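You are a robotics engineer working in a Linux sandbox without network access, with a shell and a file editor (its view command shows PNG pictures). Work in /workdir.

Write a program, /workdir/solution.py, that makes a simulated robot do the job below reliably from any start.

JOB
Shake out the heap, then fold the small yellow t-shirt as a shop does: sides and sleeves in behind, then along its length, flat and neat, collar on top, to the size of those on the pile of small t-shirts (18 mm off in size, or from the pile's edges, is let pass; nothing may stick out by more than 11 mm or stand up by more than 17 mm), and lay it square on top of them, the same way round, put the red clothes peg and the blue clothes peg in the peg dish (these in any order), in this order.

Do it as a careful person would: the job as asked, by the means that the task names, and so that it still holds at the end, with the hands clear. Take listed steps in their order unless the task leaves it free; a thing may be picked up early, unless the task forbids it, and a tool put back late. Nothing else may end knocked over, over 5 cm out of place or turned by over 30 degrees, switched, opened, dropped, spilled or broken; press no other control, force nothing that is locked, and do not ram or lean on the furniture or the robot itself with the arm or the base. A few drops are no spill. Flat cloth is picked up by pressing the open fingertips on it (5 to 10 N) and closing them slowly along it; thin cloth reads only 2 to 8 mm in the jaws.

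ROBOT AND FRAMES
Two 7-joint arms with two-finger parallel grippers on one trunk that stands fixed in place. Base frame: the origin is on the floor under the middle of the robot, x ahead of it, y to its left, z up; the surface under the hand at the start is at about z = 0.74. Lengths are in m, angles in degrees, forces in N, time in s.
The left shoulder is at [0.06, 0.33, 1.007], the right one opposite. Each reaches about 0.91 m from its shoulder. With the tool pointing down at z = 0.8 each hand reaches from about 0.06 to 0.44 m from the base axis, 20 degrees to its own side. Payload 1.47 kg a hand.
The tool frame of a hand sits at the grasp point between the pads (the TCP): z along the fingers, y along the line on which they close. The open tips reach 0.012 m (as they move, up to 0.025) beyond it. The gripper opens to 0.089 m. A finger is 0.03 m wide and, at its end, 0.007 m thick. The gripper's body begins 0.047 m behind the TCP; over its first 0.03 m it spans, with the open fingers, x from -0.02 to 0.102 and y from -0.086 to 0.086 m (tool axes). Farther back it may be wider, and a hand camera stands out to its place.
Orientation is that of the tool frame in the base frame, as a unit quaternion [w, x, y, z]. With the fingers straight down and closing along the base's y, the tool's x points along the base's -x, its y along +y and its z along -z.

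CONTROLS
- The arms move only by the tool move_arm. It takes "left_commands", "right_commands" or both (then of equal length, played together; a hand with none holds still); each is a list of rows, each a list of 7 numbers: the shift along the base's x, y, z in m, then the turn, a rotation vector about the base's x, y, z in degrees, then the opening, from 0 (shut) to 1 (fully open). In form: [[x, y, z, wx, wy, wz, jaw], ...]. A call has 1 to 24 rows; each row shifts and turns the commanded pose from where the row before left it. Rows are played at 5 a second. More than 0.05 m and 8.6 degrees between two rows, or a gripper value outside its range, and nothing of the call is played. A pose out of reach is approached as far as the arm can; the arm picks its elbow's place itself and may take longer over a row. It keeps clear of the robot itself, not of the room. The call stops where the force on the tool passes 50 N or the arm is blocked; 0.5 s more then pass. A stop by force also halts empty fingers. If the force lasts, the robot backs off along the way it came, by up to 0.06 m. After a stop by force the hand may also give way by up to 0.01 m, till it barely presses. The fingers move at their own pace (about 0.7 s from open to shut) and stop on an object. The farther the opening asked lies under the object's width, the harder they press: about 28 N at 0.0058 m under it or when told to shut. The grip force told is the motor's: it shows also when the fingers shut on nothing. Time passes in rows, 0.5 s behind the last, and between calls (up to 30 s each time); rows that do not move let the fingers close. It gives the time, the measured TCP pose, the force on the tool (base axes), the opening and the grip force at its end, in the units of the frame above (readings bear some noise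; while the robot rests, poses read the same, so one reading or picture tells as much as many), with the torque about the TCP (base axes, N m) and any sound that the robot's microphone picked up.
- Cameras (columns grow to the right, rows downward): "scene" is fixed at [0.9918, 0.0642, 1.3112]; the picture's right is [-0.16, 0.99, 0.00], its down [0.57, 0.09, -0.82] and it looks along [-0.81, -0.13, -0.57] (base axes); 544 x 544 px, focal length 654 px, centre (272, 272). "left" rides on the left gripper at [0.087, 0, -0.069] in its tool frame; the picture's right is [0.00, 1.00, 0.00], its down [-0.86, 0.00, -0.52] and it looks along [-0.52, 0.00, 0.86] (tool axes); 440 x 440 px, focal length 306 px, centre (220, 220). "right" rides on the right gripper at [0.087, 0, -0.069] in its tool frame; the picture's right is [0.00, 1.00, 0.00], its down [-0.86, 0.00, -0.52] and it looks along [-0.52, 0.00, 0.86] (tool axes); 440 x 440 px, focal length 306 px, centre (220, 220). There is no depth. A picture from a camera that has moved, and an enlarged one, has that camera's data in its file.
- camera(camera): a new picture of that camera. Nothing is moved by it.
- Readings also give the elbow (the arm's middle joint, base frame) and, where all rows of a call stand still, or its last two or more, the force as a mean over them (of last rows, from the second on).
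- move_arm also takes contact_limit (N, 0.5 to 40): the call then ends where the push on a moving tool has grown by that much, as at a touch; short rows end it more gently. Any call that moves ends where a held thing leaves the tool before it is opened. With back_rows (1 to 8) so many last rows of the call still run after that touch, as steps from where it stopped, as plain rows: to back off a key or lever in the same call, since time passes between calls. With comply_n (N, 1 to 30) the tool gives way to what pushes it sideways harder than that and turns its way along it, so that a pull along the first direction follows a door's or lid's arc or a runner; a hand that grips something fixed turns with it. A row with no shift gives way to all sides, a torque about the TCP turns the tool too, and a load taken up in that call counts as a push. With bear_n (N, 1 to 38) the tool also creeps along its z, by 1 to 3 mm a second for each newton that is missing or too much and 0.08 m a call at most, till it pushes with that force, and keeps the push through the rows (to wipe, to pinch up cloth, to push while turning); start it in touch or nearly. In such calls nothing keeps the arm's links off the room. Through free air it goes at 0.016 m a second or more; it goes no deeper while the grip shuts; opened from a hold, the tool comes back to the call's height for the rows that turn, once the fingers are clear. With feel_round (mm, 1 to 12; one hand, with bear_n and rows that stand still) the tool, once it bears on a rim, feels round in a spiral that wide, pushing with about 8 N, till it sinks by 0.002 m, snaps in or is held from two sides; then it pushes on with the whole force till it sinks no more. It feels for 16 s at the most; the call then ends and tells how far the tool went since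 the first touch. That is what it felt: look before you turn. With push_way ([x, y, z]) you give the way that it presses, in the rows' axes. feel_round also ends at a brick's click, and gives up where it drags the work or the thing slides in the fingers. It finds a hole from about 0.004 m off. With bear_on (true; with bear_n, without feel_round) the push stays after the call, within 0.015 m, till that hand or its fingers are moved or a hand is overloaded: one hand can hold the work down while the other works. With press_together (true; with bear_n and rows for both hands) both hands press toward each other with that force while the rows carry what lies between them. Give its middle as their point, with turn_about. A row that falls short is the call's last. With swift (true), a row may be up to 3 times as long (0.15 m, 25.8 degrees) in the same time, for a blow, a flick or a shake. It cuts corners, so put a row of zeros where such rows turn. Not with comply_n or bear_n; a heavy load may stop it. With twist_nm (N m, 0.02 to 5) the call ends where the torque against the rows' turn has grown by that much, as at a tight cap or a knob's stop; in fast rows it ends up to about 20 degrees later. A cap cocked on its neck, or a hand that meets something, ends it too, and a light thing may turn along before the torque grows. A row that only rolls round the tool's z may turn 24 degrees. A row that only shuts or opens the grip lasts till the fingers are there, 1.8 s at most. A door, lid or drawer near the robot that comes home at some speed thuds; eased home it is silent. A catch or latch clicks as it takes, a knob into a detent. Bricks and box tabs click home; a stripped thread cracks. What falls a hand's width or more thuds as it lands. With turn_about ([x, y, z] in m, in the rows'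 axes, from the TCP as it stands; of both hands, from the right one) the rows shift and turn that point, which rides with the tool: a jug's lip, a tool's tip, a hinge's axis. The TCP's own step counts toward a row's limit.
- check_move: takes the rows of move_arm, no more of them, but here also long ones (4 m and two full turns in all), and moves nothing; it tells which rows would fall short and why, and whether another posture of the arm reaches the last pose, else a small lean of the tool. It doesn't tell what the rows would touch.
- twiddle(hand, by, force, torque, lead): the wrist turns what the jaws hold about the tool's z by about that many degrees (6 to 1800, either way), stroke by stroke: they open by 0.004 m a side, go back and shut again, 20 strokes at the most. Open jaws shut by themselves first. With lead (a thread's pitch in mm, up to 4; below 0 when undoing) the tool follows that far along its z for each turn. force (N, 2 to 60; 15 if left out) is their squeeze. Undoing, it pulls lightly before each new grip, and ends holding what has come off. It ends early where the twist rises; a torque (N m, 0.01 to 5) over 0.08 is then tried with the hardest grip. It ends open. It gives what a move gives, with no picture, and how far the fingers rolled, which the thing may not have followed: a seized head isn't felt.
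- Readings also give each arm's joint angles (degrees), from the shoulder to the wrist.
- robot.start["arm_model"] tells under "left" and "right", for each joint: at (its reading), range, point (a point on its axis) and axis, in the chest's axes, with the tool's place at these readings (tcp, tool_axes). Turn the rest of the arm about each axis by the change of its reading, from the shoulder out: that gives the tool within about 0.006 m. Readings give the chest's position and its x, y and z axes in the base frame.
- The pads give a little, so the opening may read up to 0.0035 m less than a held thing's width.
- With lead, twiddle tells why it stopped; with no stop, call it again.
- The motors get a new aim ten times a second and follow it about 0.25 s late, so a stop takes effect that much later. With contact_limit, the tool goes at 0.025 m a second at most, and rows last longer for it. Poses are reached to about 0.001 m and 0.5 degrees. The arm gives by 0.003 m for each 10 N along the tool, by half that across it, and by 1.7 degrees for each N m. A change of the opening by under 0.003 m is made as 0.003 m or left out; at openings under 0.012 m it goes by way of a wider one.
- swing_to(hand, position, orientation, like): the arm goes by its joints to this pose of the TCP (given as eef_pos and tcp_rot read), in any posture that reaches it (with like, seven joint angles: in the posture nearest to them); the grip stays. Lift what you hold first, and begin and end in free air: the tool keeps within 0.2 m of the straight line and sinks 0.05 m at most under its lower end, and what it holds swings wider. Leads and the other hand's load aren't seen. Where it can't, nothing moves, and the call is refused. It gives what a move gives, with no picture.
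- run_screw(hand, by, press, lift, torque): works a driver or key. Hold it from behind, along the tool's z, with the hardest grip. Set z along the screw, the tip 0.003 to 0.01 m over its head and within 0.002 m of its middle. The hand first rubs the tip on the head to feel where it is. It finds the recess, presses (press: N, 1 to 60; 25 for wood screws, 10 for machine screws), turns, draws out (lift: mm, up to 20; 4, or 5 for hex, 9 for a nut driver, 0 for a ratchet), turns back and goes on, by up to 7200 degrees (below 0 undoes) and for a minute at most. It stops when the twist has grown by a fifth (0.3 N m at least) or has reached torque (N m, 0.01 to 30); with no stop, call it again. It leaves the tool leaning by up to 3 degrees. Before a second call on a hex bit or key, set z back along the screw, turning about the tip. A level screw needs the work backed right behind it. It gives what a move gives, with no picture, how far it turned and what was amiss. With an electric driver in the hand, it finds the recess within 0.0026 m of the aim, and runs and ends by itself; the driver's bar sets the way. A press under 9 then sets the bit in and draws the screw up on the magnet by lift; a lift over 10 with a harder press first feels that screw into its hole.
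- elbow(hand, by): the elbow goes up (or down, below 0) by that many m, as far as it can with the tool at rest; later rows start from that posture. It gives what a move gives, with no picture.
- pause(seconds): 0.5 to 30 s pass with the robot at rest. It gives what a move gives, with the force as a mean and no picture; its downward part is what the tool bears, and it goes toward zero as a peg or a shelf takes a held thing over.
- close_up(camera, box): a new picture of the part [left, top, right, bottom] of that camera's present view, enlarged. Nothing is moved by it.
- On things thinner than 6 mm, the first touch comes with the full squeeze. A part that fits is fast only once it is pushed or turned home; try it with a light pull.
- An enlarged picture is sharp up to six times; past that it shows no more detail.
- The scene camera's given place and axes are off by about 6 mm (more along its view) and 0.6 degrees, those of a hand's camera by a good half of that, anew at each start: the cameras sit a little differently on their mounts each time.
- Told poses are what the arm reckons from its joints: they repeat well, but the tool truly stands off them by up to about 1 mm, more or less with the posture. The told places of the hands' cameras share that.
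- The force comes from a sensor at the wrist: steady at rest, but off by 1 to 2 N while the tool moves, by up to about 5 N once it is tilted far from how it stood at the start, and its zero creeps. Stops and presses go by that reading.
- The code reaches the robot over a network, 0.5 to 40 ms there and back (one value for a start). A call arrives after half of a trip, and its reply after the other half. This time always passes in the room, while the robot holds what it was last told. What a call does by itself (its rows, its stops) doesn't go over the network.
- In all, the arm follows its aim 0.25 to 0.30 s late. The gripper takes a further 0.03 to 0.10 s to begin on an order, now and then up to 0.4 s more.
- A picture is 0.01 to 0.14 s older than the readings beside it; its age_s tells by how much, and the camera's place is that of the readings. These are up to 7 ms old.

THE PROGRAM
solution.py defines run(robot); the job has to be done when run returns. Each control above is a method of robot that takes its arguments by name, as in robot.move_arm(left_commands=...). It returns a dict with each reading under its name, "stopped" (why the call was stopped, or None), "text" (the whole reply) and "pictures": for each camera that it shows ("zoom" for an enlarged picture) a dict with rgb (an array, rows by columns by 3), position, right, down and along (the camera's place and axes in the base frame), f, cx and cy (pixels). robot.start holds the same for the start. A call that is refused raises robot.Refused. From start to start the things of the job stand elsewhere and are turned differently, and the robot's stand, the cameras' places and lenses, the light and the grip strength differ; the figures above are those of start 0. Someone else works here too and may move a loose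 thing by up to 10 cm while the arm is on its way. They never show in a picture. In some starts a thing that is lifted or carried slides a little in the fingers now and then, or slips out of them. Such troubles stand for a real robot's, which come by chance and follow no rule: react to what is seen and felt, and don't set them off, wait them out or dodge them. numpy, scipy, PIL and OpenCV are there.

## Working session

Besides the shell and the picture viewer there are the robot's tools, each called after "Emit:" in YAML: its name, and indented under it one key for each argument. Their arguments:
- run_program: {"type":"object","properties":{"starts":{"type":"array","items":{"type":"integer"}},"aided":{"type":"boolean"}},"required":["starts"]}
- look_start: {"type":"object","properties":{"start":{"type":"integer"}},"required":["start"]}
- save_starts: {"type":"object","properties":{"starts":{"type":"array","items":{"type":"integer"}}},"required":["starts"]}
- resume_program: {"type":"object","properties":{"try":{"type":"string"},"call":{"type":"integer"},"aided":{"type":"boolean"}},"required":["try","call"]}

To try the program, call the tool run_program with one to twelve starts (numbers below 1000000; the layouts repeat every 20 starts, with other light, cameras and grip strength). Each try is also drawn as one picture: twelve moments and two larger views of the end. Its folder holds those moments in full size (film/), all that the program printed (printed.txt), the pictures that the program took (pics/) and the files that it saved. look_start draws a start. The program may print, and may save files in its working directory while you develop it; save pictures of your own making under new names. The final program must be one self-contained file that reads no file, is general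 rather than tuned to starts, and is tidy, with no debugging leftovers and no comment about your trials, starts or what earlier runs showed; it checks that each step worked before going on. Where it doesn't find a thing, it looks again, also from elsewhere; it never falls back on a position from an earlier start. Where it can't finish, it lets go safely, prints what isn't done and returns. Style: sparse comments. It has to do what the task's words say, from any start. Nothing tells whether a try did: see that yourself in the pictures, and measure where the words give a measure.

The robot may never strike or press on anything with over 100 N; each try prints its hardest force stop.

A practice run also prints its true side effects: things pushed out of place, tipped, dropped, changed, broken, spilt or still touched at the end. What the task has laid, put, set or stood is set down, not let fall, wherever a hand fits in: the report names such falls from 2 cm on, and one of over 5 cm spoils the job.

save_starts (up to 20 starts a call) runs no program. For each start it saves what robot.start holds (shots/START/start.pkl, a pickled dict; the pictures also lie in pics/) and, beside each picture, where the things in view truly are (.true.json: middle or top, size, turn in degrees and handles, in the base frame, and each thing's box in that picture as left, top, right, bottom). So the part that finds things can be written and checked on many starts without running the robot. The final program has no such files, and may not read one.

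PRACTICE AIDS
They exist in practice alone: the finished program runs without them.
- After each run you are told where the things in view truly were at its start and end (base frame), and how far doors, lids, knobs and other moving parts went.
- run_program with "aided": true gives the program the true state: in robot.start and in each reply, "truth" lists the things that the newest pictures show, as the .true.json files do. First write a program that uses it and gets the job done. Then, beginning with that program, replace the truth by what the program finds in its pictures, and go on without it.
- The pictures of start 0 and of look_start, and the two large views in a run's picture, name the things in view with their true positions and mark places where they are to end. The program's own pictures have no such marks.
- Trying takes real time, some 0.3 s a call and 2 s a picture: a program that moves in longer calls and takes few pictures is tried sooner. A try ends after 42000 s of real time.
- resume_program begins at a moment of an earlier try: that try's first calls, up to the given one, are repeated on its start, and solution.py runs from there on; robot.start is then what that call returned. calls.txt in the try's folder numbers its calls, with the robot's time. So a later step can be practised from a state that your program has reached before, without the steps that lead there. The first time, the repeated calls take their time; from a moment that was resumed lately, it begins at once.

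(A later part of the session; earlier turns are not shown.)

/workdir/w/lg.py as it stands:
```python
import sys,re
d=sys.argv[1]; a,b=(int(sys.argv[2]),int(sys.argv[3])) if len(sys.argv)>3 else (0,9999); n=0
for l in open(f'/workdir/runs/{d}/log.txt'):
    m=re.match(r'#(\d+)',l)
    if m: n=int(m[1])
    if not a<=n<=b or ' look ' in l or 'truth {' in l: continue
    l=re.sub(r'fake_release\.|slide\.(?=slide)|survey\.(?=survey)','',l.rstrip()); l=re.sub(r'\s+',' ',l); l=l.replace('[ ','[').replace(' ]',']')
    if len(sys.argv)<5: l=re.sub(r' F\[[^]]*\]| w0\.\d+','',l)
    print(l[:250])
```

```bash
cd /workdir; sed -n 272,420p w/job.py; cat w/var.py w/tail.py w/dbg.py
```

```text
        return along.max() - hem

    def lies_flat(self, hem):
        """Sets the shirt's axis from its hem and tells whether it lies open and flat."""
        shirt = self.shirt
        self.origin, self.axis = np.mean(hem, 0), leftof(unit(hem[1] - hem[0]))
        for _ in range(2):
            sides = [shirt.flank(self.origin, self.axis, side, WAIST) for side in (1, -1)]
            self.half = np.median(np.mean(sides, 0))
            self.align(1, WAIST, np.mean(sides, 0))
        length = self.extent()
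        points = shirt.points - self.origin
        collar = points[points @ self.axis > length - 0.03].mean(0)
        askew = collar @ leftof(self.axis)
        sleeves = min(shirt.flank(self.origin, self.axis, side, np.linspace(0.3, 0.38, 5)).max() for side in (1, -1))
        self.axis = unit(self.axis + 0.6 * askew / length * leftof(self.axis))
        say('flat', self.origin, angle(self.axis), 'area', shirt.area, 'len', length, 'half', self.half, 'askew', askew, 'sleeves', sleeves)
        return shirt.area > 0.153 and length > 0.44 and abs(askew) < 0.03 and sleeves > self.half + 0.008

    def flatten(self, state):
        """Works the shirt open until it lies flat, back up, with the hem toward the robot."""
        misses = lays = lines = 0
        slant = way(-84)
        by_sleeves = np.maximum([0.68, self.base[1]], [self.edge + 0.365, self.pile[1] + 0.375]), slant, leftof(slant), 0.33, 0.4
        while True:
            shirt, bite = self.shirt, 0.011 + 0.008 * misses
            hem = None if state in ('heap', 'line') else shirt.hem()
            flat = hem and self.lies_flat(hem)
            face_up = hem and (self.view.motif() & (cv2.erode(shirt.mask, disc(0.06)) > 0)).sum() > 80 and (flat or state == 'laid')
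            say('STATE', state, 'hem', hem, 'flat', flat, 'face_up', face_up, 'area', shirt.area)
            if flat and not face_up and norm(self.origin - self.base) < 0.05 and self.axis @ self.bearing > 0.97:
                return
            self.steps += 1
            if self.steps > STEPS:
                raise Unfinished('the t-shirt would not lie flat')
            if face_up:
                done = self.shake_out(shirt.tip(way(-70)), bite)
            elif state == 'laid' and not flat and lays < 2:
                done = self.spread([shirt.tip(way(82)), shirt.tip(way(-82))], bite, *by_sleeves)
                done = 'again' if done == 'spread' else done
            elif hem and lays < 2 + bool(flat):
                u = self.bearing
                done = self.spread(hem, bite + 0.006, self.base + 0.012 * u, -leftof(u), -u, 0.41, 0.43)
                done = 'laid' if done == 'spread' else done
            elif state == 'line':
                done = self.spread([shirt.tip(-LINE), shirt.tip(LINE)], bite, *by_sleeves)
            elif state == 'spread' and np.ptp(shirt.edge @ leftof(slant)) > 0.21:
                done = self.spread([shirt.tip(-slant), shirt.tip(way(-133))], bite, *by_sleeves)
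                done = 'again' if done == 'spread' else done
            elif state == 'heap':
                done = self.shake_out(shirt.flap() if shirt.area < 0.045 else shirt.tip(way(100)), bite + 0.012)
            else:
                done = self.shake_out(shirt.tip(way(-76 if lines % 3 == 2 else 104)), bite)
                lines += done is not None
            misses = (misses + 1) % 4 if done is None else 0
            lays = 0 if done in ('heap', 'line') else lays + (done == 'laid')
            state = done or state
            self.home()

    # Folding

    def crease(self, along):
        """How far from the shirt's axis a side is folded; the hem half is narrower, to hide behind the front."""
        return self.size[1] / 2 - 0.006 + 0.008 * along / 0.42

    def excess(self, side):
        out = self.shirt.flank(self.origin, self.axis, side, SIDE) - self.crease(SIDE)
        return out[SIDE < 0.13].max(), out[SIDE > 0.27].max()

    def lay_over(self, paths, step, away):
        arms = self.arms
        if not arms.carry(paths, step):
            for hand in arms.holding(paths):
                arms.carry({hand: paths[hand][-2:]}, step)
        arms.release(paths, away)

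    def fold_side(self, side):
        """Folds one side in: the left hand takes the hem's corner and the right hand the sleeve."""
        for attempt in range(4):
            hem_out, sleeve_out = self.excess(side)
            say('side', side, self.origin, angle(self.axis), 'excess', hem_out, sleeve_out)
            hem_open, sleeve_open = hem_out > 0.03, sleeve_out > (0.052 if side > 0 else 0.03)
            if not (hem_open or sleeve_open) or attempt == 3:
                return not (hem_open or sleeve_open)
            origin, u, v = self.origin, self.axis, side * leftof(self.axis)
            rim = self.shirt.edge
            along = (rim - origin) @ u
            grips = {}
            if hem_open:
                xy = rim[np.argmax(np.where(along < 0.08, rim @ (v - 0.7 * u), -9))] - 0.011 * v + 0.015 * u
                grips['left'] = self.stand('left', xy, angle(u) - (12 if side > 0 else 50), 44)
            if sleeve_open:
                xy = rim[np.argmax(np.where(along > 0.27, rim @ (v + 0.25 * u), -9))] - 0.014 * v - 0.008 * u
                grips['right'] = self.stand('right', xy, angle(u) + 12 * (side > 0))
            # The first fold also draws the shirt over, so that the left hand gets to its other side.
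            need = np.clip(1.1 * (span('left', origin - 0.16 * v) - 0.8), 0, 0.045) * (side > 0 and len(grips) == 2)
            if self.arms.pinch(grips, lift=0.015):
                paths = {}
                for hand, (nib, rot) in grips.items():
                    along, out = (nib[:2] - origin) @ u, (nib[:2] - origin) @ v
                    pull = next((p for p in np.linspace(need, 0, 6) if self.arms.room.hand_gap(nib + [*p * v, 0.03], rot) > 0.004), 0)
                    start, end = out + pull - 0.004, pull + 2 * self.crease(along) - out + SLACK[hand][side]
                    say('  fold', hand, along, out, pull, end)
                    paths[hand] = [at(origin + along * u + (start + (end - start) * share) * v,
                                      z + rise * (start - end) + (nib[2] - TABLE) * (share < 0.3)) for share, z, rise in ARC]
                self.lay_over(paths, 0.035, -v)
            self.home()
            self.align(-side, *((WAIST, self.half) if side > 0 else (SIDE, self.crease(SIDE))))
            self.extent()

    def end_of(self, middle, u):
        """For each hand a place on an end of the folded shirt; u leads from that end into the cloth."""
        places = {}
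        for hand, side in zip(HANDS, (1, -1)):
            back = np.median(self.shirt.flank(middle, leftof(u), 1, side * np.linspace(HOLD - 0.012, HOLD + 0.012, 5)))
            if back < 0.05:
                return None
            places[hand] = middle + side * HOLD * leftof(u) - back * u
        return places

    def hem_over(self, hem, length):
        """Draws the held hem back until the collar is within reach, and lays it on the shoulders."""
        arms, u, short = self.arms, self.axis, HEM_BITE + 0.018
        skew = {h: (xy - self.origin) @ u for h, xy in hem.items()}
        back = next((b for b in np.arange(0.02, 0.14, 0.005) if span('left', hem['left'] + (length - short - b) * u) < 0.825), 0.14)
        collar = length - back - 0.012

        def paths(stops):
            return {h: [at(xy + ((1 - share) * (HEM_BITE - back) + share * (collar - short - 2 * skew[h])) * u, z) for share, z in stops]
                    for h, xy in hem.items()}

        if arms.carry(paths(HEM_ARC[:1]), 0.035) and arms.carry(paths(HEM_ARC[1:4]), 0.04):
            spots = (GRID[opened(self.look().yellow, 0.004) > 0] - hem['right']) @ axes(u).T
            seen = spots[np.abs(spots[:, 1]) < 0.035, 0].max(initial=0) + skew['right']
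            say('  back', back, 'collar', collar, 'seen', seen, 'skew', skew)
            collar = seen if abs(seen - collar) < 0.04 else collar
        self.lay_over(paths(HEM_ARC[4:]), 0.03, 1.3 * u)

    def fold_length(self):
        for attempt in range(5):
            sides = [self.shirt.flank(self.origin, self.axis, side, SIDE) for side in (1, -1)]
            self.align(1, SIDE, np.mean(sides, 0))
            length, u = self.extent(), self.axis
            say('strip', self.origin, angle(u), length, np.sum(sides, 0))
            hem = self.end_of(self.origin + 0.1 * u, u)
            if length < 0.33 or attempt == 4 or not hem:
                return length < 0.33
            overhang = self.edge + 0.016 - min(xy[0] for xy in hem.values())
            if overhang > 0:

def stereo(j, xy):
    j.park(['left'])
    for dy in (-0.06, 0.06): j.peek(xy + [-0.02, dy], 0.04, 0.36)
def dev_shirt(s):
    s.flatten('heap')
    packet = s.fold()
    if not (packet and np.abs(packet[2:] - s.size).max() < 0.06): raise Unfinished('size')
    worst = s.stack(packet)
    say('WORST', worst)
    if s.load and not getattr(s, 'slid', 0):
        s.slide(s.pile + s.load[0] @ axes(s.pile_axis), s.pile + s.load[0] @ axes(s.pile_axis) + [0.006, 0.006], 0, PILE)
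        s.misfit()
_slide = Job.slide
def slide(s, middle, goal, turn, base=0.):
    s.slid = base > 0; say('SLIDE', middle, goal - middle, turn, base)
    _slide(s, middle, goal, turn, base)
Job.slide = slide
_spread, _shake = Job.spread, Job.shake_out
def late():
    if time.time() - T0 > 4600: raise Unfinished('flatten took too long')
Job.spread = lambda s, *a: late() or _spread(s, *a)
Job.shake_out = lambda s, *a: late() or _shake(s, *a)
Job.do_shirt = dev_shirt
Job.do_pegs = lambda s: None
_run = run
def run(robot):
    if 'variant' in globals(): variant(robot)
    spy = Spy(robot); jobs = []; init = Job.__init__
    Job.__init__ = lambda s, r: (init(s, r), jobs.append(s))[0]
    try: _run(spy)
    except Exception: say(traceback.format_exc())
    try:
        j = jobs[0]; spy.late = 1
        if j.load:
            for dy in (-0.06, 0.06): j.peek(j.pile + [-0.02, dy], 0.04, 0.36)
    except Exception: say(traceback.format_exc())
import sys, time, traceback, signal
np.set_printoptions(precision=3, suppress=True, linewidth=250)
LOG = open('log.txt', 'w'); T0 = time.time(); TRUTH = {}
def say(*a): print(*[round(float(x), 4) if isinstance(x, (float, np.floating)) else x for x in a], file=LOG, flush=True)
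def _dog(*a): raise SystemExit('watchdog')
try: signal.signal(signal.SIGVTALRM, _dog); signal.setitimer(signal.ITIMER_VIRTUAL, 600, 5)
except Exception as e: say('no watchdog', e)
class Spy:
    def __init__(s, robot): s.robot = robot; s.start = robot.start; s.Refused = robot.Refused; s.n = 0; s.note(robot.start); s.old = None
    def note(s, r):
        for t in r.get('truth') or []:
            if 'centre' in t:
                if 'yellow' not in t['name'] and (t['name'] not in TRUTH or norm(np.subtract(t['centre'], TRUTH[t['name']]['centre'])) > 0.003): say('   thing', t['name'], t['centre'], t.get('yaw'), t.get('tilt'))
                TRUTH[t['name']] = t
    def __getattr__(s, name):
        def call(**k):
            if time.time() - T0 > LIMIT and name == 'camera' and not getattr(s, 'late', 0): s.late = 1; raise Unfinished('real time')
            r = getattr(s.robot, name)(**k); s.n += 1
            f = sys._getframe(1); names = []
            while f and f.f_code.co_name != 'run': names.append(f.f_code.co_name); f = f.f_back
            tag = '.'.join(n for n in names[::-1] if n not in ('play', 'move', 'flatten', 'fold'))
            if name == 'camera':
                say(f'#{s.n} look', k['camera'], tag)
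                for t in r.get('truth') or []:
                    if 'yellow' in t['name']: say('   truth', {k: v for k, v in t.items() if k not in ('name', 'box')})
                s.note(r); return r
            if name == 'check_move': return r
            hs = [h for h in HANDS if h + '_commands' in k or k.get('hand') == h]
            say(f"#{s.n} [{r['time_s']:.1f}s/{time.time()-T0:.0f}] {tag or 'run'}", *[f"{h[0]}:{np.array(r[h+'_eef_pos'])} F{np.array(r[h+'_force'])} {('T'+str(np.array(r[h+'_ft_torque']))+' ') if 'gather' in tag else ''}w{r[h+'_width']} J{np.round(r[h+'_joint angles']).astype(int)}" for h in hs])
            for l in r['text'].split('\n'):
                key = l.split(':')[0]
                if l and not (key.startswith(('left_', 'right_', 'chest', 'time_s', 'truth', 'stops so far', 'hardest')) or 'allow a turn' in key): say('     >', l[:260])
            return r
        return call
LIMIT = 8500
```

```bash
cd /workdir; cat w/vis.py
```

```text
RES = 0.002
WOOD = np.array([185., 140., 98.])
GX, GY, GN = 1.15, 0.45, (520, 720)


def cell(xy):
    xy = np.asarray(xy, float)
    return np.stack([GY - xy[..., 1], GX - xy[..., 0]], -1) / RES


def place(uv):
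    uv = np.asarray(uv, float)
    return np.stack([GX - uv[..., 1] * RES, GY - uv[..., 0] * RES], -1)


GRID = place(np.dstack(np.meshgrid(np.arange(GN[1]), np.arange(GN[0]))))


def filled(outline):
    return cv2.fillPoly(np.zeros(GN, 'u1'), [cv2.convexHull(cell(outline).round().astype('i4'))], 1)


def disc(r):
    n = 2 * int(round(r / RES)) + 1
    return cv2.getStructuringElement(cv2.MORPH_ELLIPSE, (n, n))


def opened(mask, r):
    return cv2.morphologyEx(mask.astype('u1'), cv2.MORPH_OPEN, disc(r))


def closed(mask, r):
    return cv2.morphologyEx(mask.astype('u1'), cv2.MORPH_CLOSE, disc(r))


def blobs(mask, least=0.):
    """The filled outlines of a mask, largest first."""
    found = cv2.findContours(mask.astype('u1'), cv2.RETR_EXTERNAL, cv2.CHAIN_APPROX_NONE)[0]
    found = sorted((c for c in found if cv2.contourArea(c) * RES ** 2 > least), key=cv2.contourArea, reverse=True)
    return [Blob(c) for c in found[:8]]


class Blob:
    def __init__(self, contour):
        self.mask = cv2.drawContours(np.zeros(GN, 'u1'), [contour], -1, 1, -1)
        self.edge = place(contour[:, 0])
        self.points = place(np.argwhere(self.mask)[:, ::-1])
        self.centre = self.points.mean(0)
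        self.area = len(self.points) * RES ** 2

    def turn(self, r):
        """How sharply the outline turns outward at each of its points, seen over a length r."""
        n = int(r / RES / 1.1)
        back, ahead = self.edge - np.roll(self.edge, n, 0), np.roll(self.edge, -n, 0) - self.edge
        return wrap(angle(ahead.T) - angle(back.T))

    def inside(self, xy, inset):
        """A place just inside the outline near xy, and the way that leads outward from it."""
        rim = self.edge[np.argmin(norm(self.edge - xy, axis=1))]
        out = unit(rim - self.points[norm(self.points - rim, axis=1) < 0.04].mean(0))
        return rim - inset * out, out

    def tip(self, toward):
        """The corner that lies far out in a direction."""
        return self.edge[np.argmax(self.edge @ toward + 0.0005 * self.turn(0.025))]

    def flap(self):
        """The corner of a square flap, as a cuff makes it: the inner end of a straight stretch between two corners."""
        whole = blobs(filled(self.edge))[0]
        turn, n = whole.turn(0.035), len(whole.edge)
        gap = np.array([norm(self.edge - p, axis=1).min() for p in whole.edge])
        best = -1e9, 0, 0
        for i in range(n):
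            for j in range(i + 36, i + 50):
                run = np.arange(i, j) % n
                bow = np.abs((whole.edge[run] - whole.edge[i]) @ leftof(unit(whole.edge[j % n] - whole.edge[i])))
                best = max(best, (turn[i] + turn[j % n] - 6000 * (bow + gap[run]).mean(), i, j % n))
        end = min(whole.edge[list(best[1:])], key=lambda p: norm(p - whole.centre))
        return self.edge[np.argmax(self.turn(0.018) - 3000 * norm(self.edge - end, axis=1))]

    def hem(self):
        """The two corners of a square end as wide as the shirt's body, if one faces the robot."""
        best, some = (0,), self.points[::3]
        for u in map(way, range(-60, 61, 2)):
            along, across = some @ u, some @ leftof(u)
            start = np.percentile(along, 1)
            band = across[along < start + 0.12]
            width = np.ptp(np.percentile(band, [0.5, 99.5]))
            fill = 3 * len(band) * RES ** 2 / (0.122 * width)
            if 0.27 < width < 0.385 and fill > best[0]:
                best = fill, u, start
        if best[0] < 0.95 or self.area < 0.1:
            return None
        _, u, start = best
        rim = self.edge[self.edge @ u < start + 0.12]
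        return [rim[np.argmax(rim @ (side * leftof(u) - u))] for side in (1, -1)]

    def flank(self, origin, u, side, stations):
        """How far the outline lies from an axis, to one side of it, at stations along it."""
        along, out = (self.edge - origin) @ u, side * (self.edge - origin) @ leftof(u)
        return np.array([out[np.abs(along - s) < 0.004].max(initial=-1) for s in stations])

    def frame(self, guess):
        """Middle, axis (the one nearest to a guess), length and width of a rectangular thing."""
        chords = np.roll(self.edge, -5, 0) - np.roll(self.edge, 5, 0)
        slopes = angle(chords.T)
        mean = np.degrees(np.angle(np.exp(4j * np.radians(slopes)).sum())) / 4
        for _ in range(3):
            off = wrap(slopes - mean, 90)
            mean += np.sum(off[np.abs(off) < 15]) / max(1, np.sum(np.abs(off) < 15))
        u = way(guess + wrap(mean - guess, 90))
        ends = []
        for e in (u, leftof(u)):
            stations = np.linspace(*np.percentile((self.points - self.centre) @ leftof(e), [12, 88]), 15)
            ends.append([np.median(self.flank(self.centre, leftof(e), side, stations)) for side in (-1, 1)])
        (front, back), (left, right) = ends
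        return self.centre + (front - back) / 2 * u + (left - right) / 2 * leftof(u), u, front + back, left + right

    def long_axis(self):
        return np.linalg.eigh(np.cov(self.points.T))[1][:, 1]


def grown(mask, r):
    return cv2.distanceTransform((mask == 0).astype('u1'), cv2.DIST_L2, 3) * RES <= r


def smooth(values, weight, r, doubt=1e-3):
    """The local mean of values over the places that have weight."""
    def blur(a):
        small = cv2.resize(a.astype('f4'), None, fx=0.25, fy=0.25, interpolation=cv2.INTER_AREA)
        return cv2.resize(cv2.GaussianBlur(small, (0, 0), r / RES / 4), GN[::-1])
    return blur(values * weight) / (blur(weight) + doubt)


def laid(pic, image, height):
    """A camera's image as it falls on a level plane."""
    ray = np.dstack([GRID, np.full(GN, TABLE + height)]) - pic['position']
    depth = np.maximum(ray @ pic['along'], 1e-3)
    u = pic['cx'] + pic['f'] * (ray @ pic['right']) / depth - 0.5
    v = pic['cy'] + pic['f'] * (ray @ pic['down']) / depth - 0.5
    return cv2.remap(image, u.astype('f4'), v.astype('f4'), cv2.INTER_LINEAR)


def tall_things(views):
    """Where two views from above agree best on a plane well above the table."""
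    grains = []
    for view in views:
        grey = np.log(np.asarray(view.pic['rgb'], 'f4')[..., 1:].mean(2) + 8)
        grains.append(cv2.GaussianBlur(grey, (0, 0), 1) - cv2.GaussianBlur(grey, (0, 0), 3))
        grains[-1][3 * len(grey) // 4:] = 0
    heights, match = np.arange(-0.03, 0.13, 0.005), []
    for height in heights:
        a, b = (laid(view.pic, grain, height) for view, grain in zip(views, grains))
        match.append(cv2.GaussianBlur(a * b, (0, 0), 6) / (cv2.GaussianBlur(a * a + b * b, (0, 0), 6) / 2 + 2e-5))
    sure, height = np.max(match, 0) > 0.55, heights[np.argmax(match, 0)]
    known = [grown(v.sure, 0.04) | grown(opened(v.colours['teal'], 0.01), 0.02) for v in views]
    raised = sure & (height > np.median(height[sure]) + 0.055) & ~np.any(known, 0)
    return [filled(b.edge) for b in blobs(closed(opened(raised, 0.006), 0.03), 0.0012)]


class Room:
    """Tells how far places lie from what stands on the table; things: a mask for each height."""

    def __init__(self, things):
        depth = lambda mask: cv2.distanceTransform(mask.astype('u1'), cv2.DIST_L2, 3) * RES
        self.maps = {height: depth(mask == 0) - depth(mask) for height, mask in things.items()}

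    def gap(self, points):
        points = np.atleast_2d(points)
        col, row = np.clip(cell(points[:, :2]), 0, (GN[1] - 1, GN[0] - 1)).astype(int).T
        return min(np.maximum(far[row, col], points[:, 2] - TABLE - height).min() for height, far in self.maps.items())

    def hand_gap(self, nib, rot):
        return self.gap(nib + rot.apply(HULL))


class View:
    """A picture laid out on a level plane, with its colours sorted."""

    def __init__(self, pic, height=0.005):
        self.pic = pic
        rgb = cv2.GaussianBlur(np.asarray(pic['rgb'], 'f4'), (0, 0), 0.7)
        flat = laid(pic, np.dstack([rgb, np.ones(rgb.shape[:2], 'f4')]), height)
        self.seen = flat[..., 3] > 0.999
        self.rgb = flat[..., :3] * self.seen[..., None]
        r, g, b = np.moveaxis(self.rgb + 1, 2, 0)
        woody = (r > g) & (g > b) & (b > 0.55 * g) & (g > 60) & (r > 1.15 * b)
        wood = np.median(self.rgb[woody], axis=0) if woody.sum() > 500 else WOOD
        hue = (g - b) / np.maximum(r - b, 8) - (wood[1] - wood[2]) / (wood[0] - wood[2])
        rich = wood[2] / wood[1] - b / g
        warm = (r > g * 0.97) & (r > 1.25 * b) & (g > 18)
        dim = np.clip(1 - g / wood[1], 0, 1)
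        self.sure = opened(warm & (hue + 0.45 * rich - 0.22 * dim > 0.2) & (hue > 0.08) & (rich > 0.22), 0.004)
        bare = woody & (np.abs(hue) < 0.06) & (r < 252) & ~grown(self.sure, 0.03)
        hue = hue - smooth(hue, bare, 0.05)
        soft = cv2.GaussianBlur(hue, (0, 0), 1.5)
        # Overexposed wood looks yellowish, so there the cloth has to outdo the wood around it.
        glare = woody & (r > 250) & (rich < 0.05) & (g < 235) & ~grown(self.sure, 0.06)
        bar = 0.028 + (r > 248) * 2 * smooth(np.maximum(hue, 0), glare, 0.05, 0.04)
        plain = (hue + 0.45 * rich - 0.22 * dim > 0.08) & (hue > 0.055) & (rich > 0.06)
        shiny = (soft > bar) & (hue > 0.6 * bar) & (dim < 0.1)
        self.yellow = warm & (plain & grown(self.sure, 0.03) | shiny & grown(self.sure, 0.12))
        self.wood = woody & ~self.yellow
        r, g, b = np.moveaxis((self.rgb + 4) * (WOOD / wood) * (wood[1] / WOOD[1]), 2, 0)
        self.colours = {'green': (g > 1.08 * r) & (g > 1.14 * b) & (g > 0.25 * wood[1]),
                        'teal': (g > 1.25 * r) & (b > 0.86 * g) & (b < 1.22 * g),
                        'blue': (b > 1.25 * g) & (b > 1.3 * r),
                        'red': (r > 1.9 * g) & (r > 1.9 * b) & ((b > 0.55 * g) | (r > 2.6 * g)) & (r > 0.25 * wood[0]),
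                        'pale': rich < -0.14}

    def shirt(self):
        cloth = closed(self.yellow, 0.002)
        cloth |= closed(cloth, 0.03) & grown(self.motif(), 0.006)
        found = blobs(opened(cloth, 0.004), 0.004)
        return max(found, key=lambda b: self.sure[b.mask > 0].sum(), default=None)

    def motif(self):
        return (self.colours['pale'] | self.colours['red']) & ~self.colours['teal'] & ~self.colours['green']

    def things(self, colour, least, most=1.):
        mask = closed(self.colours[colour], 0.004) & ~closed(self.sure, 0.04 * (colour in ('red', 'blue')))
        return [b for b in blobs(opened(mask, 0.002), least) if b.area < most]

    def table_edge(self, xy):
        """How far ahead the table begins, on the robot's side of xy."""
        (left, top), (right, _) = cell([xy + [-0.14, 0.12], xy - [0, 0.12]]).astype(int)
        light = cv2.blur(np.log(self.rgb[top:, left:right] + 10), (5, 3))
        valid = self.seen[top:, left:right]
        change = np.abs(light[:-7] - light[7:]).max(2) * (valid[:-7] & valid[7:])
        change = np.percentile(change, 30, axis=1)
        first = np.argmax(change > min(0.12, 0.5 * change.max()))
        return place([0, top + first + 6])[0]
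```

```bash
cd /workdir; for s in 700 702 704 705 706 708 710 712 713 714 716 718; do [ -f runs/025_start$s/log.txt ] && { echo == $s; grep -n -A7 "fold_length.gather" runs/025_start$s/log.txt | grep -v "^--" | grep -E "gather|seat|>" | grep -v travel | cut -c1-330 | sed 's/J\[[^]]*\]//g; s/dev_shirt.fold_length.//' | head -9; }; done; ls runs | tail -14
```

```text
== 700
117:#69 [131.6s/3720] gather l:[ 0.354 -0.124  0.771] F[-0.2  0.6 -0.2] T[-0.07 -0.03  0.01] w0.0411  r:[ 0.375 -0.274  0.769] F[0.1 0.4 1. ] T[-0.06 -0.01  0.  ] w0.0403 
118-  seat {'left': (-0.0018, np.float64(0.002205946196869847)), 'right': (-0.0018, np.float64(0.0031226948893028246))}
119:#70 [132.6s/3759] gather l:[ 0.353 -0.126  0.769] F[-0.8  1.1  3. ] T[ 0.03  0.12 -0.04] w0.0416  r:[ 0.374 -0.275  0.766] F[-0.7  1.6  6.3] T[-0.12 -0.03 -0.04] w0.0408 
120:#71 [135.6s/3928] gather l:[ 0.367 -0.124  0.769] F[-1.9 -0.7  6.4] T[ 0.05  0.13 -0.02] w0.0031  r:[ 0.385 -0.273  0.767] F[-1.2  0.7  7.5] T[-0.05  0.01 -0.04] w0.0039 
121:#72 [136.6s/3983] gather l:[ 0.368 -0.123  0.78 ] F[ 0.1 -0.2 -0.3] T[ 0.02  0.01 -0.01] w0.0031  r:[ 0.384 -0.273  0.778] F[0.  0.7 0.4] T[-0.1   0.01 -0.06] w0.0039 
== 702
116:#70 [130.0s/3568] gather l:[ 0.375 -0.167  0.771] F[ 0.  -0.1  0.1] T[ 0.   -0.02  0.  ] w0.0408  r:[ 0.35  -0.315  0.769] F[-0.1  0.5  1.8] T[-0.08 -0.03  0.01] w0.0413 
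117-  seat {'left': (-0.0018, np.float64(0.0027723594794724924)), 'right': (-0.0018, np.float64(0.0038630522698356712))}
118:#71 [131.0s/3620] gather l:[ 0.373 -0.167  0.769] F[-0.4  0.5  2.9] T[-0.01 -0.05  0.01] w0.0408  r:[ 0.348 -0.314  0.767] F[0.3 0.6 5.7] T[-0.1  -0.01  0.01] w0.0416 
119:#72 [133.0s/3732] gather l:[ 0.386 -0.169  0.77 ] F[-1.1  0.4  2.4] T[-0.03 -0.05  0.01] w0.0076  r:[ 0.359 -0.317  0.767] F[-5.6  3.  17. ] T[-0.1   0.04 -0.04] w0.006 
120-     > stopped in row 6 (right hand): the force on the tool passed its limit at 56 N (the readings are from after the stop); the commanded pose is now the measured one
121:#73 [134.3s/3803] gather l:[ 0.385 -0.169  0.784] F[-0.2  0.3 -0.2] T[-0.03 -0.01  0.01] w0.0044  r:[ 0.359 -0.317  0.781] F[ 0.   0.2 -0.1] T[-0.05 -0.03  0.01] w0.0048 
== 704
148:#94 [171.3s/4985] gather l:[ 0.418 -0.158  0.772] F[0.  0.6 1.4] T[-0.02 -0.03  0.01] w0.0408  r:[ 0.399 -0.308  0.769] F[-0.4  0.3  0.9] T[ 0.   -0.06  0.01] w0.0413 
149-  seat {'left': (-0.0018, np.float64(0.00418836088944799)), 'right': (-0.0018, np.float64(0.0028200283455441684))}
150:#95 [172.3s/5023] gather l:[ 0.416 -0.158  0.77 ] F[-0.6  0.5  5.5] T[ 0.06  0.14 -0.01] w0.0413  r:[ 0.398 -0.307  0.766] F[-0.6 -0.6  3.1] T[-0.01 -0.12 -0.02] w0.0413 
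151:#96 [174.9s/5149] gather l:[ 0.426 -0.158  0.77 ] F[-3.   0.4  7.5] T[-0.01  0.02  0.01] w0.0045  r:[ 0.412 -0.308  0.767] F[-1.1  0.5  6.7] T[ 0.02 -0.14  0.  ] w0.004 
152:#97 [175.8s/5199] gather l:[ 0.427 -0.156  0.78 ] F[ 0.1 -0.3 -0.4] T[-0.03 -0.02 -0.01] w0.0045  r:[ 0.41  -0.308  0.779] F[-0.2  0.5 -0.3] T[-0.01 -0.05 -0.01] w0.0035 
== 705
152-     > left hand out of reach, approached as far as the arm can: row 1
153:#95 [173.0s/4854] gather l:[ 0.485 -0.13   0.772] F[-0.2 -0.3  1. ] T[-0.01 -0.04  0.01] w0.0403  r:[ 0.449 -0.279  0.769] F[-0.1  1.   2.4] T[-0.03 -0.05  0.01] w0.0411 
154-  seat {'left': (-0.0018, np.float64(0.0037307212646618022)), 'right': (-0.0018, np.float64(0.004618778678833735))}
155:#96 [174.0s/4896] gather l:[ 0.483 -0.131  0.77 ] F[-0.5  0.7  3.4] T[-0.03 -0.03  0.01] w0.0408  r:[ 0.447 -0.278  0.768] F[-1.3 -0.4  9.5] T[-0.12  0.23 -0.01] w0.0416 
156:#97 [175.4s/4960] gather l:[ 0.492 -0.131  0.771] F[0.3 0.6 1.7] T[-0.06  0.   -0.02] w0.0081  r:[ 0.453 -0.28   0.769] F[0.1 0.1 3. ] T[ 0.01  0.01 -0.01] w0.0073 
157-     > stopped in row 5 (right hand): the force on the tool passed its limit at 50 N (the readings are from after the stop); the commanded pose is now the measured one
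158:#98 [176.8s/5013] gather l:[ 0.492 -0.131  0.785] F[ 0.  -0.1 -0.5] T[-0.06  0.02 -0.01] w0.0036  r:[ 0.452 -0.28   0.783] F[ 0.5  0.3 -0.1] T[0.02 0.06 0.  ] w0.0031 
== 708
112:#67 [128.1s/3586] gather l:[ 0.379 -0.173  0.772] F[ 0.6 -0.4  1.3] T[ 0.04  0.04 -0.03] w0.0409  r:[ 0.362 -0.321  0.769] F[0.  0.  0.7] T[0.03 0.02 0.02] w0.0412 
113-  seat {'left': (-0.0018, np.float64(0.0038503777208466435)), 'right': (-0.0018, np.float64(0.0031653124547682495))}
114:#68 [129.1s/3638] gather l:[ 0.377 -0.172  0.77 ] F[0.7 0.5 4.1] T[ 0.04  0.06 -0.01] w0.0412  r:[ 0.361 -0.322  0.766] F[-0.5  1.   5.8] T[0.01 0.1  0.  ] w0.0416 
115:#69 [130.9s/3739] gather l:[ 0.385 -0.174  0.77 ] F[ 0.2 -0.1  1.2] T[-0.02  0.    0.02] w0.0032  r:[ 0.372 -0.326  0.766] F[-5.7 -1.8 17.7] T[-0.12  0.06 -0.02] w0.004 
116-     > stopped in row 6 (right hand): the force on the tool passed its limit at 74 N (the readings are from after the stop); the commanded pose is now the measured one
117:#70 [131.7s/3779] gather l:[ 0.386 -0.174  0.785] F[ 0.4 -0.6 -0.1] T[0.03 0.06 0.01] w0.0032  r:[ 0.37  -0.324  0.781] F[ 0.2  0.1 -0.5] T[ 0.04 -0.01  0.  ] w0.0032 
== 710
137:#86 [154.5s/4552] gather l:[ 0.36  -0.164  0.772] F[0.  0.7 1.2] T[-0.08  0.01 -0.01] w0.0416  r:[ 0.371 -0.313  0.769] F[-0.1 -0.9  1.8] T[ 0.11 -0.06  0.01] w0.0409 
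138-  seat {'left': (-0.0018, np.float64(0.003272689898571763)), 'right': (-0.0018, np.float64(0.0033162403890533605))}
139:#87 [155.5s/4592] gather l:[ 0.358 -0.164  0.769] F[ 0.  -0.1  3.2] T[-0.03 -0.05 -0.01] w0.0416  r:[ 0.37  -0.314  0.767] F[-0.9 -0.7  9. ] T[-0.04  0.17  0.05] w0.0412 
140:#88 [157.2s/4683] gather l:[ 0.368 -0.162  0.771] F[ 0.2 -0.1  1.8] T[0.01 0.   0.01] w0.0085  r:[ 0.384 -0.312  0.767] F[-13.8   2.2  28.7] T[-0.04  0.28 -0.11] w0.0068 
141-     > stopped in row 5 (right hand): the force on the tool passed its limit at 60 N (the readings are from after the stop); the commanded pose is now the measured one
142:#89 [158.6s/4757] gather l:[ 0.369 -0.162  0.785] F[0.4 0.3 0.1] T[-0.07  0.02 -0.03] w0.0049  r:[ 0.384 -0.312  0.781] F[ 0.2 -0.5  0.2] T[0.09 0.05 0.02] w0.0036 
== 712
147:#92 [166.8s/4820] gather l:[ 0.463 -0.125  0.772] F[-0.5 -0.6  1.3] T[ 0.17 -0.08  0.02] w0.0409  r:[ 0.45  -0.276  0.769] F[-0.2  0.3  1.8] T[ 0.01 -0.11  0.01] w0.0416 
148-  seat {'left': (-0.0018, np.float64(0.0036543258578031934)), 'right': (-0.0018, np.float64(0.003415368876958847))}
149:#93 [167.7s/4863] gather l:[ 0.462 -0.127  0.769] F[-0.8  0.4  4.3] T[0.25 0.02 0.  ] w0.0409  r:[ 0.448 -0.277  0.767] F[ 0.1 -0.2  4.2] T[-0.02 -0.05  0.03] w0.0416 
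150:#94 [174.8s/5252] gather l:[ 0.474 -0.127  0.769] F[-4.2  0.5  7.8] T[0.23 0.05 0.06] w0.0072  r:[ 0.46  -0.278  0.768] F[-2.4  0.2  9. ] T[-0.02 -0.07 -0.01] w0.0076 
151:#95 [176.1s/5332] gather l:[ 0.474 -0.127  0.781] F[-0.2 -0.7  1.4] T[0.17 0.02 0.02] w0.0072  r:[ 0.46  -0.278  0.778] F[ 0.   0.1 -0.4] T[ 0.01 -0.03  0.01] w0.0043 
== 713
117:#70 [127.7s/3416] gather l:[ 0.383 -0.177  0.772] F[-0.5 -1.1  1.4] T[ 0.15 -0.06  0.01] w0.0412  r:[ 0.359 -0.328  0.769] F[-0.2 -0.6  1.8] T[ 0.   -0.05 -0.01] w0.0405 
118-  seat {'left': (-0.0018, np.float64(0.0033843093043268665)), 'right': (-0.0018, np.float64(0.003363615387133174))}
119:#71 [128.7s/3475] gather l:[ 0.38  -0.178  0.77 ] F[-0.6  0.4  5.1] T[0.11 0.04 0.  ] w0.0412  r:[ 0.358 -0.328  0.767] F[ 0.8 -0.2  5.6] T[ 0.05 -0.03 -0.04] w0.0409 
120:#72 [135.9s/3913] gather l:[ 0.391 -0.181  0.77 ] F[-4.   0.9  8.5] T[0.12 0.07 0.06] w0.0061  r:[ 0.37  -0.328  0.767] F[-1.8  1.6 11.4] T[ 0.05 -0.04 -0.02] w0.0036 
121:#73 [136.8s/3970] gather l:[ 0.393 -0.18   0.781] F[-0.3 -0.2  0.2] T[ 0.06 -0.02  0.02] w0.0055  r:[ 0.369 -0.329  0.778] F[-0.2 -0.5  0.3] T[ 0.09 -0.02 -0.01] w0.0036 
== 716
147:#91 [171.9s/4940] gather l:[ 0.474 -0.15   0.773] F[-0.3 -0.1  1.9] T[ 0.04 -0.08  0.02] w0.041  r:[ 0.448 -0.299  0.769] F[-0.5  0.6  3.2] T[-0.02 -0.07  0.03] w0.0418 
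148-  seat {'left': (-0.0018, np.float64(0.0048875999848431665)), 'right': (-0.0018, np.float64(0.004513238710765466))}
149:#92 [172.9s/4981] gather l:[ 0.471 -0.149  0.77 ] F[-0.6  0.   5.8] T[ 0.03  0.   -0.01] w0.0418  r:[ 0.446 -0.298  0.767] F[-1.2 -1.  10. ] T[-0.12  0.18  0.  ] w0.0421 
150:#93 [174.3s/5047] gather l:[ 0.48  -0.151  0.772] F[-0.1 -0.2  2. ] T[ 0.07 -0.11  0.05] w0.0072  r:[ 0.453 -0.3    0.768] F[0.  0.3 3.9] T[ 0.04 -0.02  0.02] w0.0076 
151-     > stopped in row 5 (right hand): the force on the tool passed its limit at 50 N (the readings are from after the stop); the commanded pose is now the measured one
152:#94 [175.6s/5103] gather l:[ 0.48  -0.15   0.786] F[-0.2 -0.2  0. ] T[ 0.02 -0.05  0.02] w0.0036  r:[ 0.452 -0.299  0.782] F[-0.2 -0.1  0.3] T[ 0.01 -0.01  0.01] w0.0043 
== 718
024_start617
024_start619
025_start700
025_start702
025_start703
025_start704
025_start705
025_start707
025_start708
025_start710
025_start712
025_start713
025_start716
025_start718
```

```bash
cd /workdir; sed -n 60,80p runs/025_start708/calls.txt | cut -c1-200; python3 w/lg.py 025_start708 60 80 F | cut -c1-260; grep -h "strip" runs/025_start708/log.txt
```

```text
60 112.3 s move_arm
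61 115.0 s move_arm
62 117.8 s move_arm
63 120.2 s move_arm
64 124.0 s move_arm
65 124.0 s camera
66 126.7 s move_arm
67 128.1 s move_arm
68 129.1 s move_arm
69 130.9 s move_arm
70 131.7 s move_arm
71 133.1 s move_arm
72 136.7 s move_arm
73 136.7 s camera
74 138.7 s move_arm
75 141.3 s move_arm
76 144.7 s move_arm
77 144.8 s camera
78 146.4 s move_arm
79 146.4 s camera
80 148.0 s move_arm
#60 [112.3s/3120] dev_shirt.fold_side.pinch l:[0.36 -0.393 0.77] F[0. 0.6 2.6] w0.0403 J[69 60 -5 74 -58 8 71] r:[0.739 -0.484 0.768] F[0.9 -0.4 3.] w0.04 J[-1 63 -23 57 23 64 -20]
#61 [115.0s/3259] dev_shirt.fold_side.pinch l:[0.36 -0.393 0.781] F[0.7 0.3 -0.3] w0.0032 J[69 58 -5 75 -58 8 71] r:[0.738 -0.484 0.781] F[0. 0.2 -0.1] w0.0043 J[-1 62 -23 56 22 66 -20]
 fold left 0.0093 0.1666 0.0 0.0582
 fold right 0.3814 0.2288 0.0 0.0301
#62 [117.8s/3420] dev_shirt.fold_side.lay_over.carry l:[0.364 -0.284 0.775] F[0. 0. 1.4] w0.0032 J[94 56 -46 100 -62 -22 93] r:[0.747 -0.285 0.781] F[-0.2 -0.4 0.3] w0.0043 J[17 59 -23 61 22 63 -3]
#63 [120.2s/3524] dev_shirt.fold_side.lay_over.release l:[0.366 -0.253 0.843] F[0.2 0.7 0.1] w0.0272 J[90 39 -41 107 -76 -16 94] r:[0.748 -0.254 0.849] F[0.3 0. 0.1] w0.0265 J[18 56 -23 55 20 72 1]
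#64 [124.0s/3537] dev_shirt.fold_side.home.park.travel l:[0.56 0.18 1.045] F[0.4 -0.4 0.3] w0.0887 J[9 8 9 94 -2 78 18] r:[0.422 -0.29 1.262] F[-0.2 0.2 -0.4] w0.0887 J[38 -42 -14 114 -23 76 24]
side -1 [0.359 -0.254] -2.1373 excess -0.0033 0.0035
strip [0.359 -0.25] -2.6825 0.4936 [0.192 0.196 0.196 0.202 0.204 0.206 0.206 0.208 0.208 0.21 0.208 0.21 0.212 0.21 0.212 0.212 0.21 0.216 0.216 0.22]
#66 [126.7s/3549] dev_shirt.fold_length.gather.travel l:[0.378 -0.172 0.837] F[0.5 -0.1 -0.1] T[0.01 0.07 -0.03] w0.0409 J[27 27 30 116 3 24 -44] r:[0.361 -0.323 0.834] F[0. -0.3 -0.2] T[0.05 0.01 0.01] w0.0412 J[16 -20 -18 161 -3 38 94]
#67 [128.1s/3586] dev_shirt.fold_length.gather l:[0.379 -0.173 0.772] F[0.6 -0.4 1.3] T[0.04 0.04 -0.03] w0.0409 J[30 35 26 116 0 16 -44] r:[0.362 -0.321 0.769] F[0. 0. 0.7] T[0.03 0.02 0.02] w0.0412 J[20 -6 -20 163 5 22 88]
 seat {'left': (-0.0018, np.float64(0.0038503777208466435)), 'right': (-0.0018, np.float64(0.0031653124547682495))}
#68 [129.1s/3638] dev_shirt.fold_length.gather l:[0.377 -0.172 0.77] F[0.7 0.5 4.1] T[0.04 0.06 -0.01] w0.0412 J[35 34 21 118 -2 11 -40] r:[0.361 -0.322 0.766] F[-0.5 1. 5.8] T[0.01 0.1 0.] w0.0416 J[20 -7 -20 167 6 16 86]
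#69 [130.9s/3739] dev_shirt.fold_length.gather l:[0.385 -0.174 0.77] F[0.2 -0.1 1.2] T[-0.02 0. 0.02] w0.0032 J[48 32 8 121 -8 1 -34] r:[0.372 -0.326 0.766] F[-5.7 -1.8 17.7] T[-0.12 0.06 -0.02] w0.004 J[22 -6 -20 170 13 3 81]
 > stopped in row 6 (right hand): the force on the tool passed its limit at 74 N (the readings are from after the stop); the commanded pose is now the measured one
#70 [131.7s/3779] dev_shirt.fold_length.gather l:[0.386 -0.174 0.785] F[0.4 -0.6 -0.1] T[0.03 0.06 0.01] w0.0032 J[47 30 8 121 -8 3 -34] r:[0.37 -0.324 0.781] F[0.2 0.1 -0.5] T[0.04 -0.01 0.] w0.0032 J[14 -11 -15 171 6 7 87]
#71 [133.1s/3845] dev_shirt.fold_length.hem_over.carry l:[0.284 -0.167 0.797] F[0.6 -0.5 -0.3] w0.0032 J[35 24 28 129 3 11 -36] r:[0.275 -0.318 0.797] F[0.1 -0.2 0.4] w0.0032 J[9 -16 -8 164 0 50 94]
#72 [136.7s/4036] dev_shirt.fold_length.hem_over.carry l:[0.604 -0.183 0.881] F[0.1 -0.3 -0.3] w0.0032 J[25 53 25 62 -1 51 -55] r:[0.604 -0.334 0.882] F[0.4 0.1 -0.4] w0.0032 J[8 19 -11 107 10 55 84]
 back 0.115 collar 0.3666 seen 0.3654 skew {'left': np.float64(0.0036855491598952487), 'right': np.float64(-0.006212798893882931)}
#74 [138.7s/4145] dev_shirt.fold_length.hem_over.lay_over.carry l:[0.668 -0.181 0.781] F[-0.4 -0.1 0.9] w0.0032 J[21 67 27 62 -2 26 -67] r:[0.677 -0.337 0.786] F[-0.2 0.3 -0.3] w0.0032 J[6 41 -9 90 13 50 83]
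#75 [141.3s/4236] dev_shirt.fold_length.hem_over.lay_over.release l:[0.708 -0.181 0.847] F[0. 0.1 -0.2] w0.0265 J[20 67 30 55 -2 29 -70] r:[0.716 -0.338 0.854] F[-0.1 0.2 0.] w0.0265 J[4 44 -10 73 12 64 85]
#76 [144.7s/4249] dev_shirt.fold_length.home.park.travel l:[0.56 0.179 1.046] F[0. -0.3 0.2] w0.0887 J[18 9 -2 94 0 78 17] r:[0.423 -0.29 1.262] F[-0.1 0. -0.6] w0.0887 J[23 -40 -7 114 -14 73 17]
strip [0.485 -0.261] -6.2151 0.2585 [-2. -2. -2. -2. -2. 0.178 0.215 0.214 0.214 0.214 0.214 0.214 0.216 0.218 0.225 0.226 0.224 0.184 0.022 -2.]
#78 [146.4s/4256] dev_shirt.packet.find.peek.travel r:[0.548 -0.274 1.048] F[0.3 0.4 -0.3] w0.0887 J[21 -19 -13 135 -15 34 18]
packet [0.609 -0.276] -7.2543 0.2497 0.2091
#80 [148.0s/4264] dev_shirt.stack.find_pile.find.peek.travel r:[0.444 -0.59 1.072] F[-0.3 0. -0.5] w0.0887 J[19 -36 -50 131 -14 47 -25]
strip [ 0.359 -0.25 ] -2.6825 0.4936 [0.192 0.196 0.196 0.202 0.204 0.206 0.206 0.208 0.208 0.21  0.208 0.21  0.212 0.21  0.212 0.212 0.21  0.216 0.216 0.22 ]
strip [ 0.485 -0.261] -6.2151 0.2585 [-2.    -2.    -2.    -2.    -2.     0.178  0.215  0.214  0.214  0.214  0.214  0.214  0.216  0.218  0.225  0.226  0.224  0.184  0.022 -2.   ]
```

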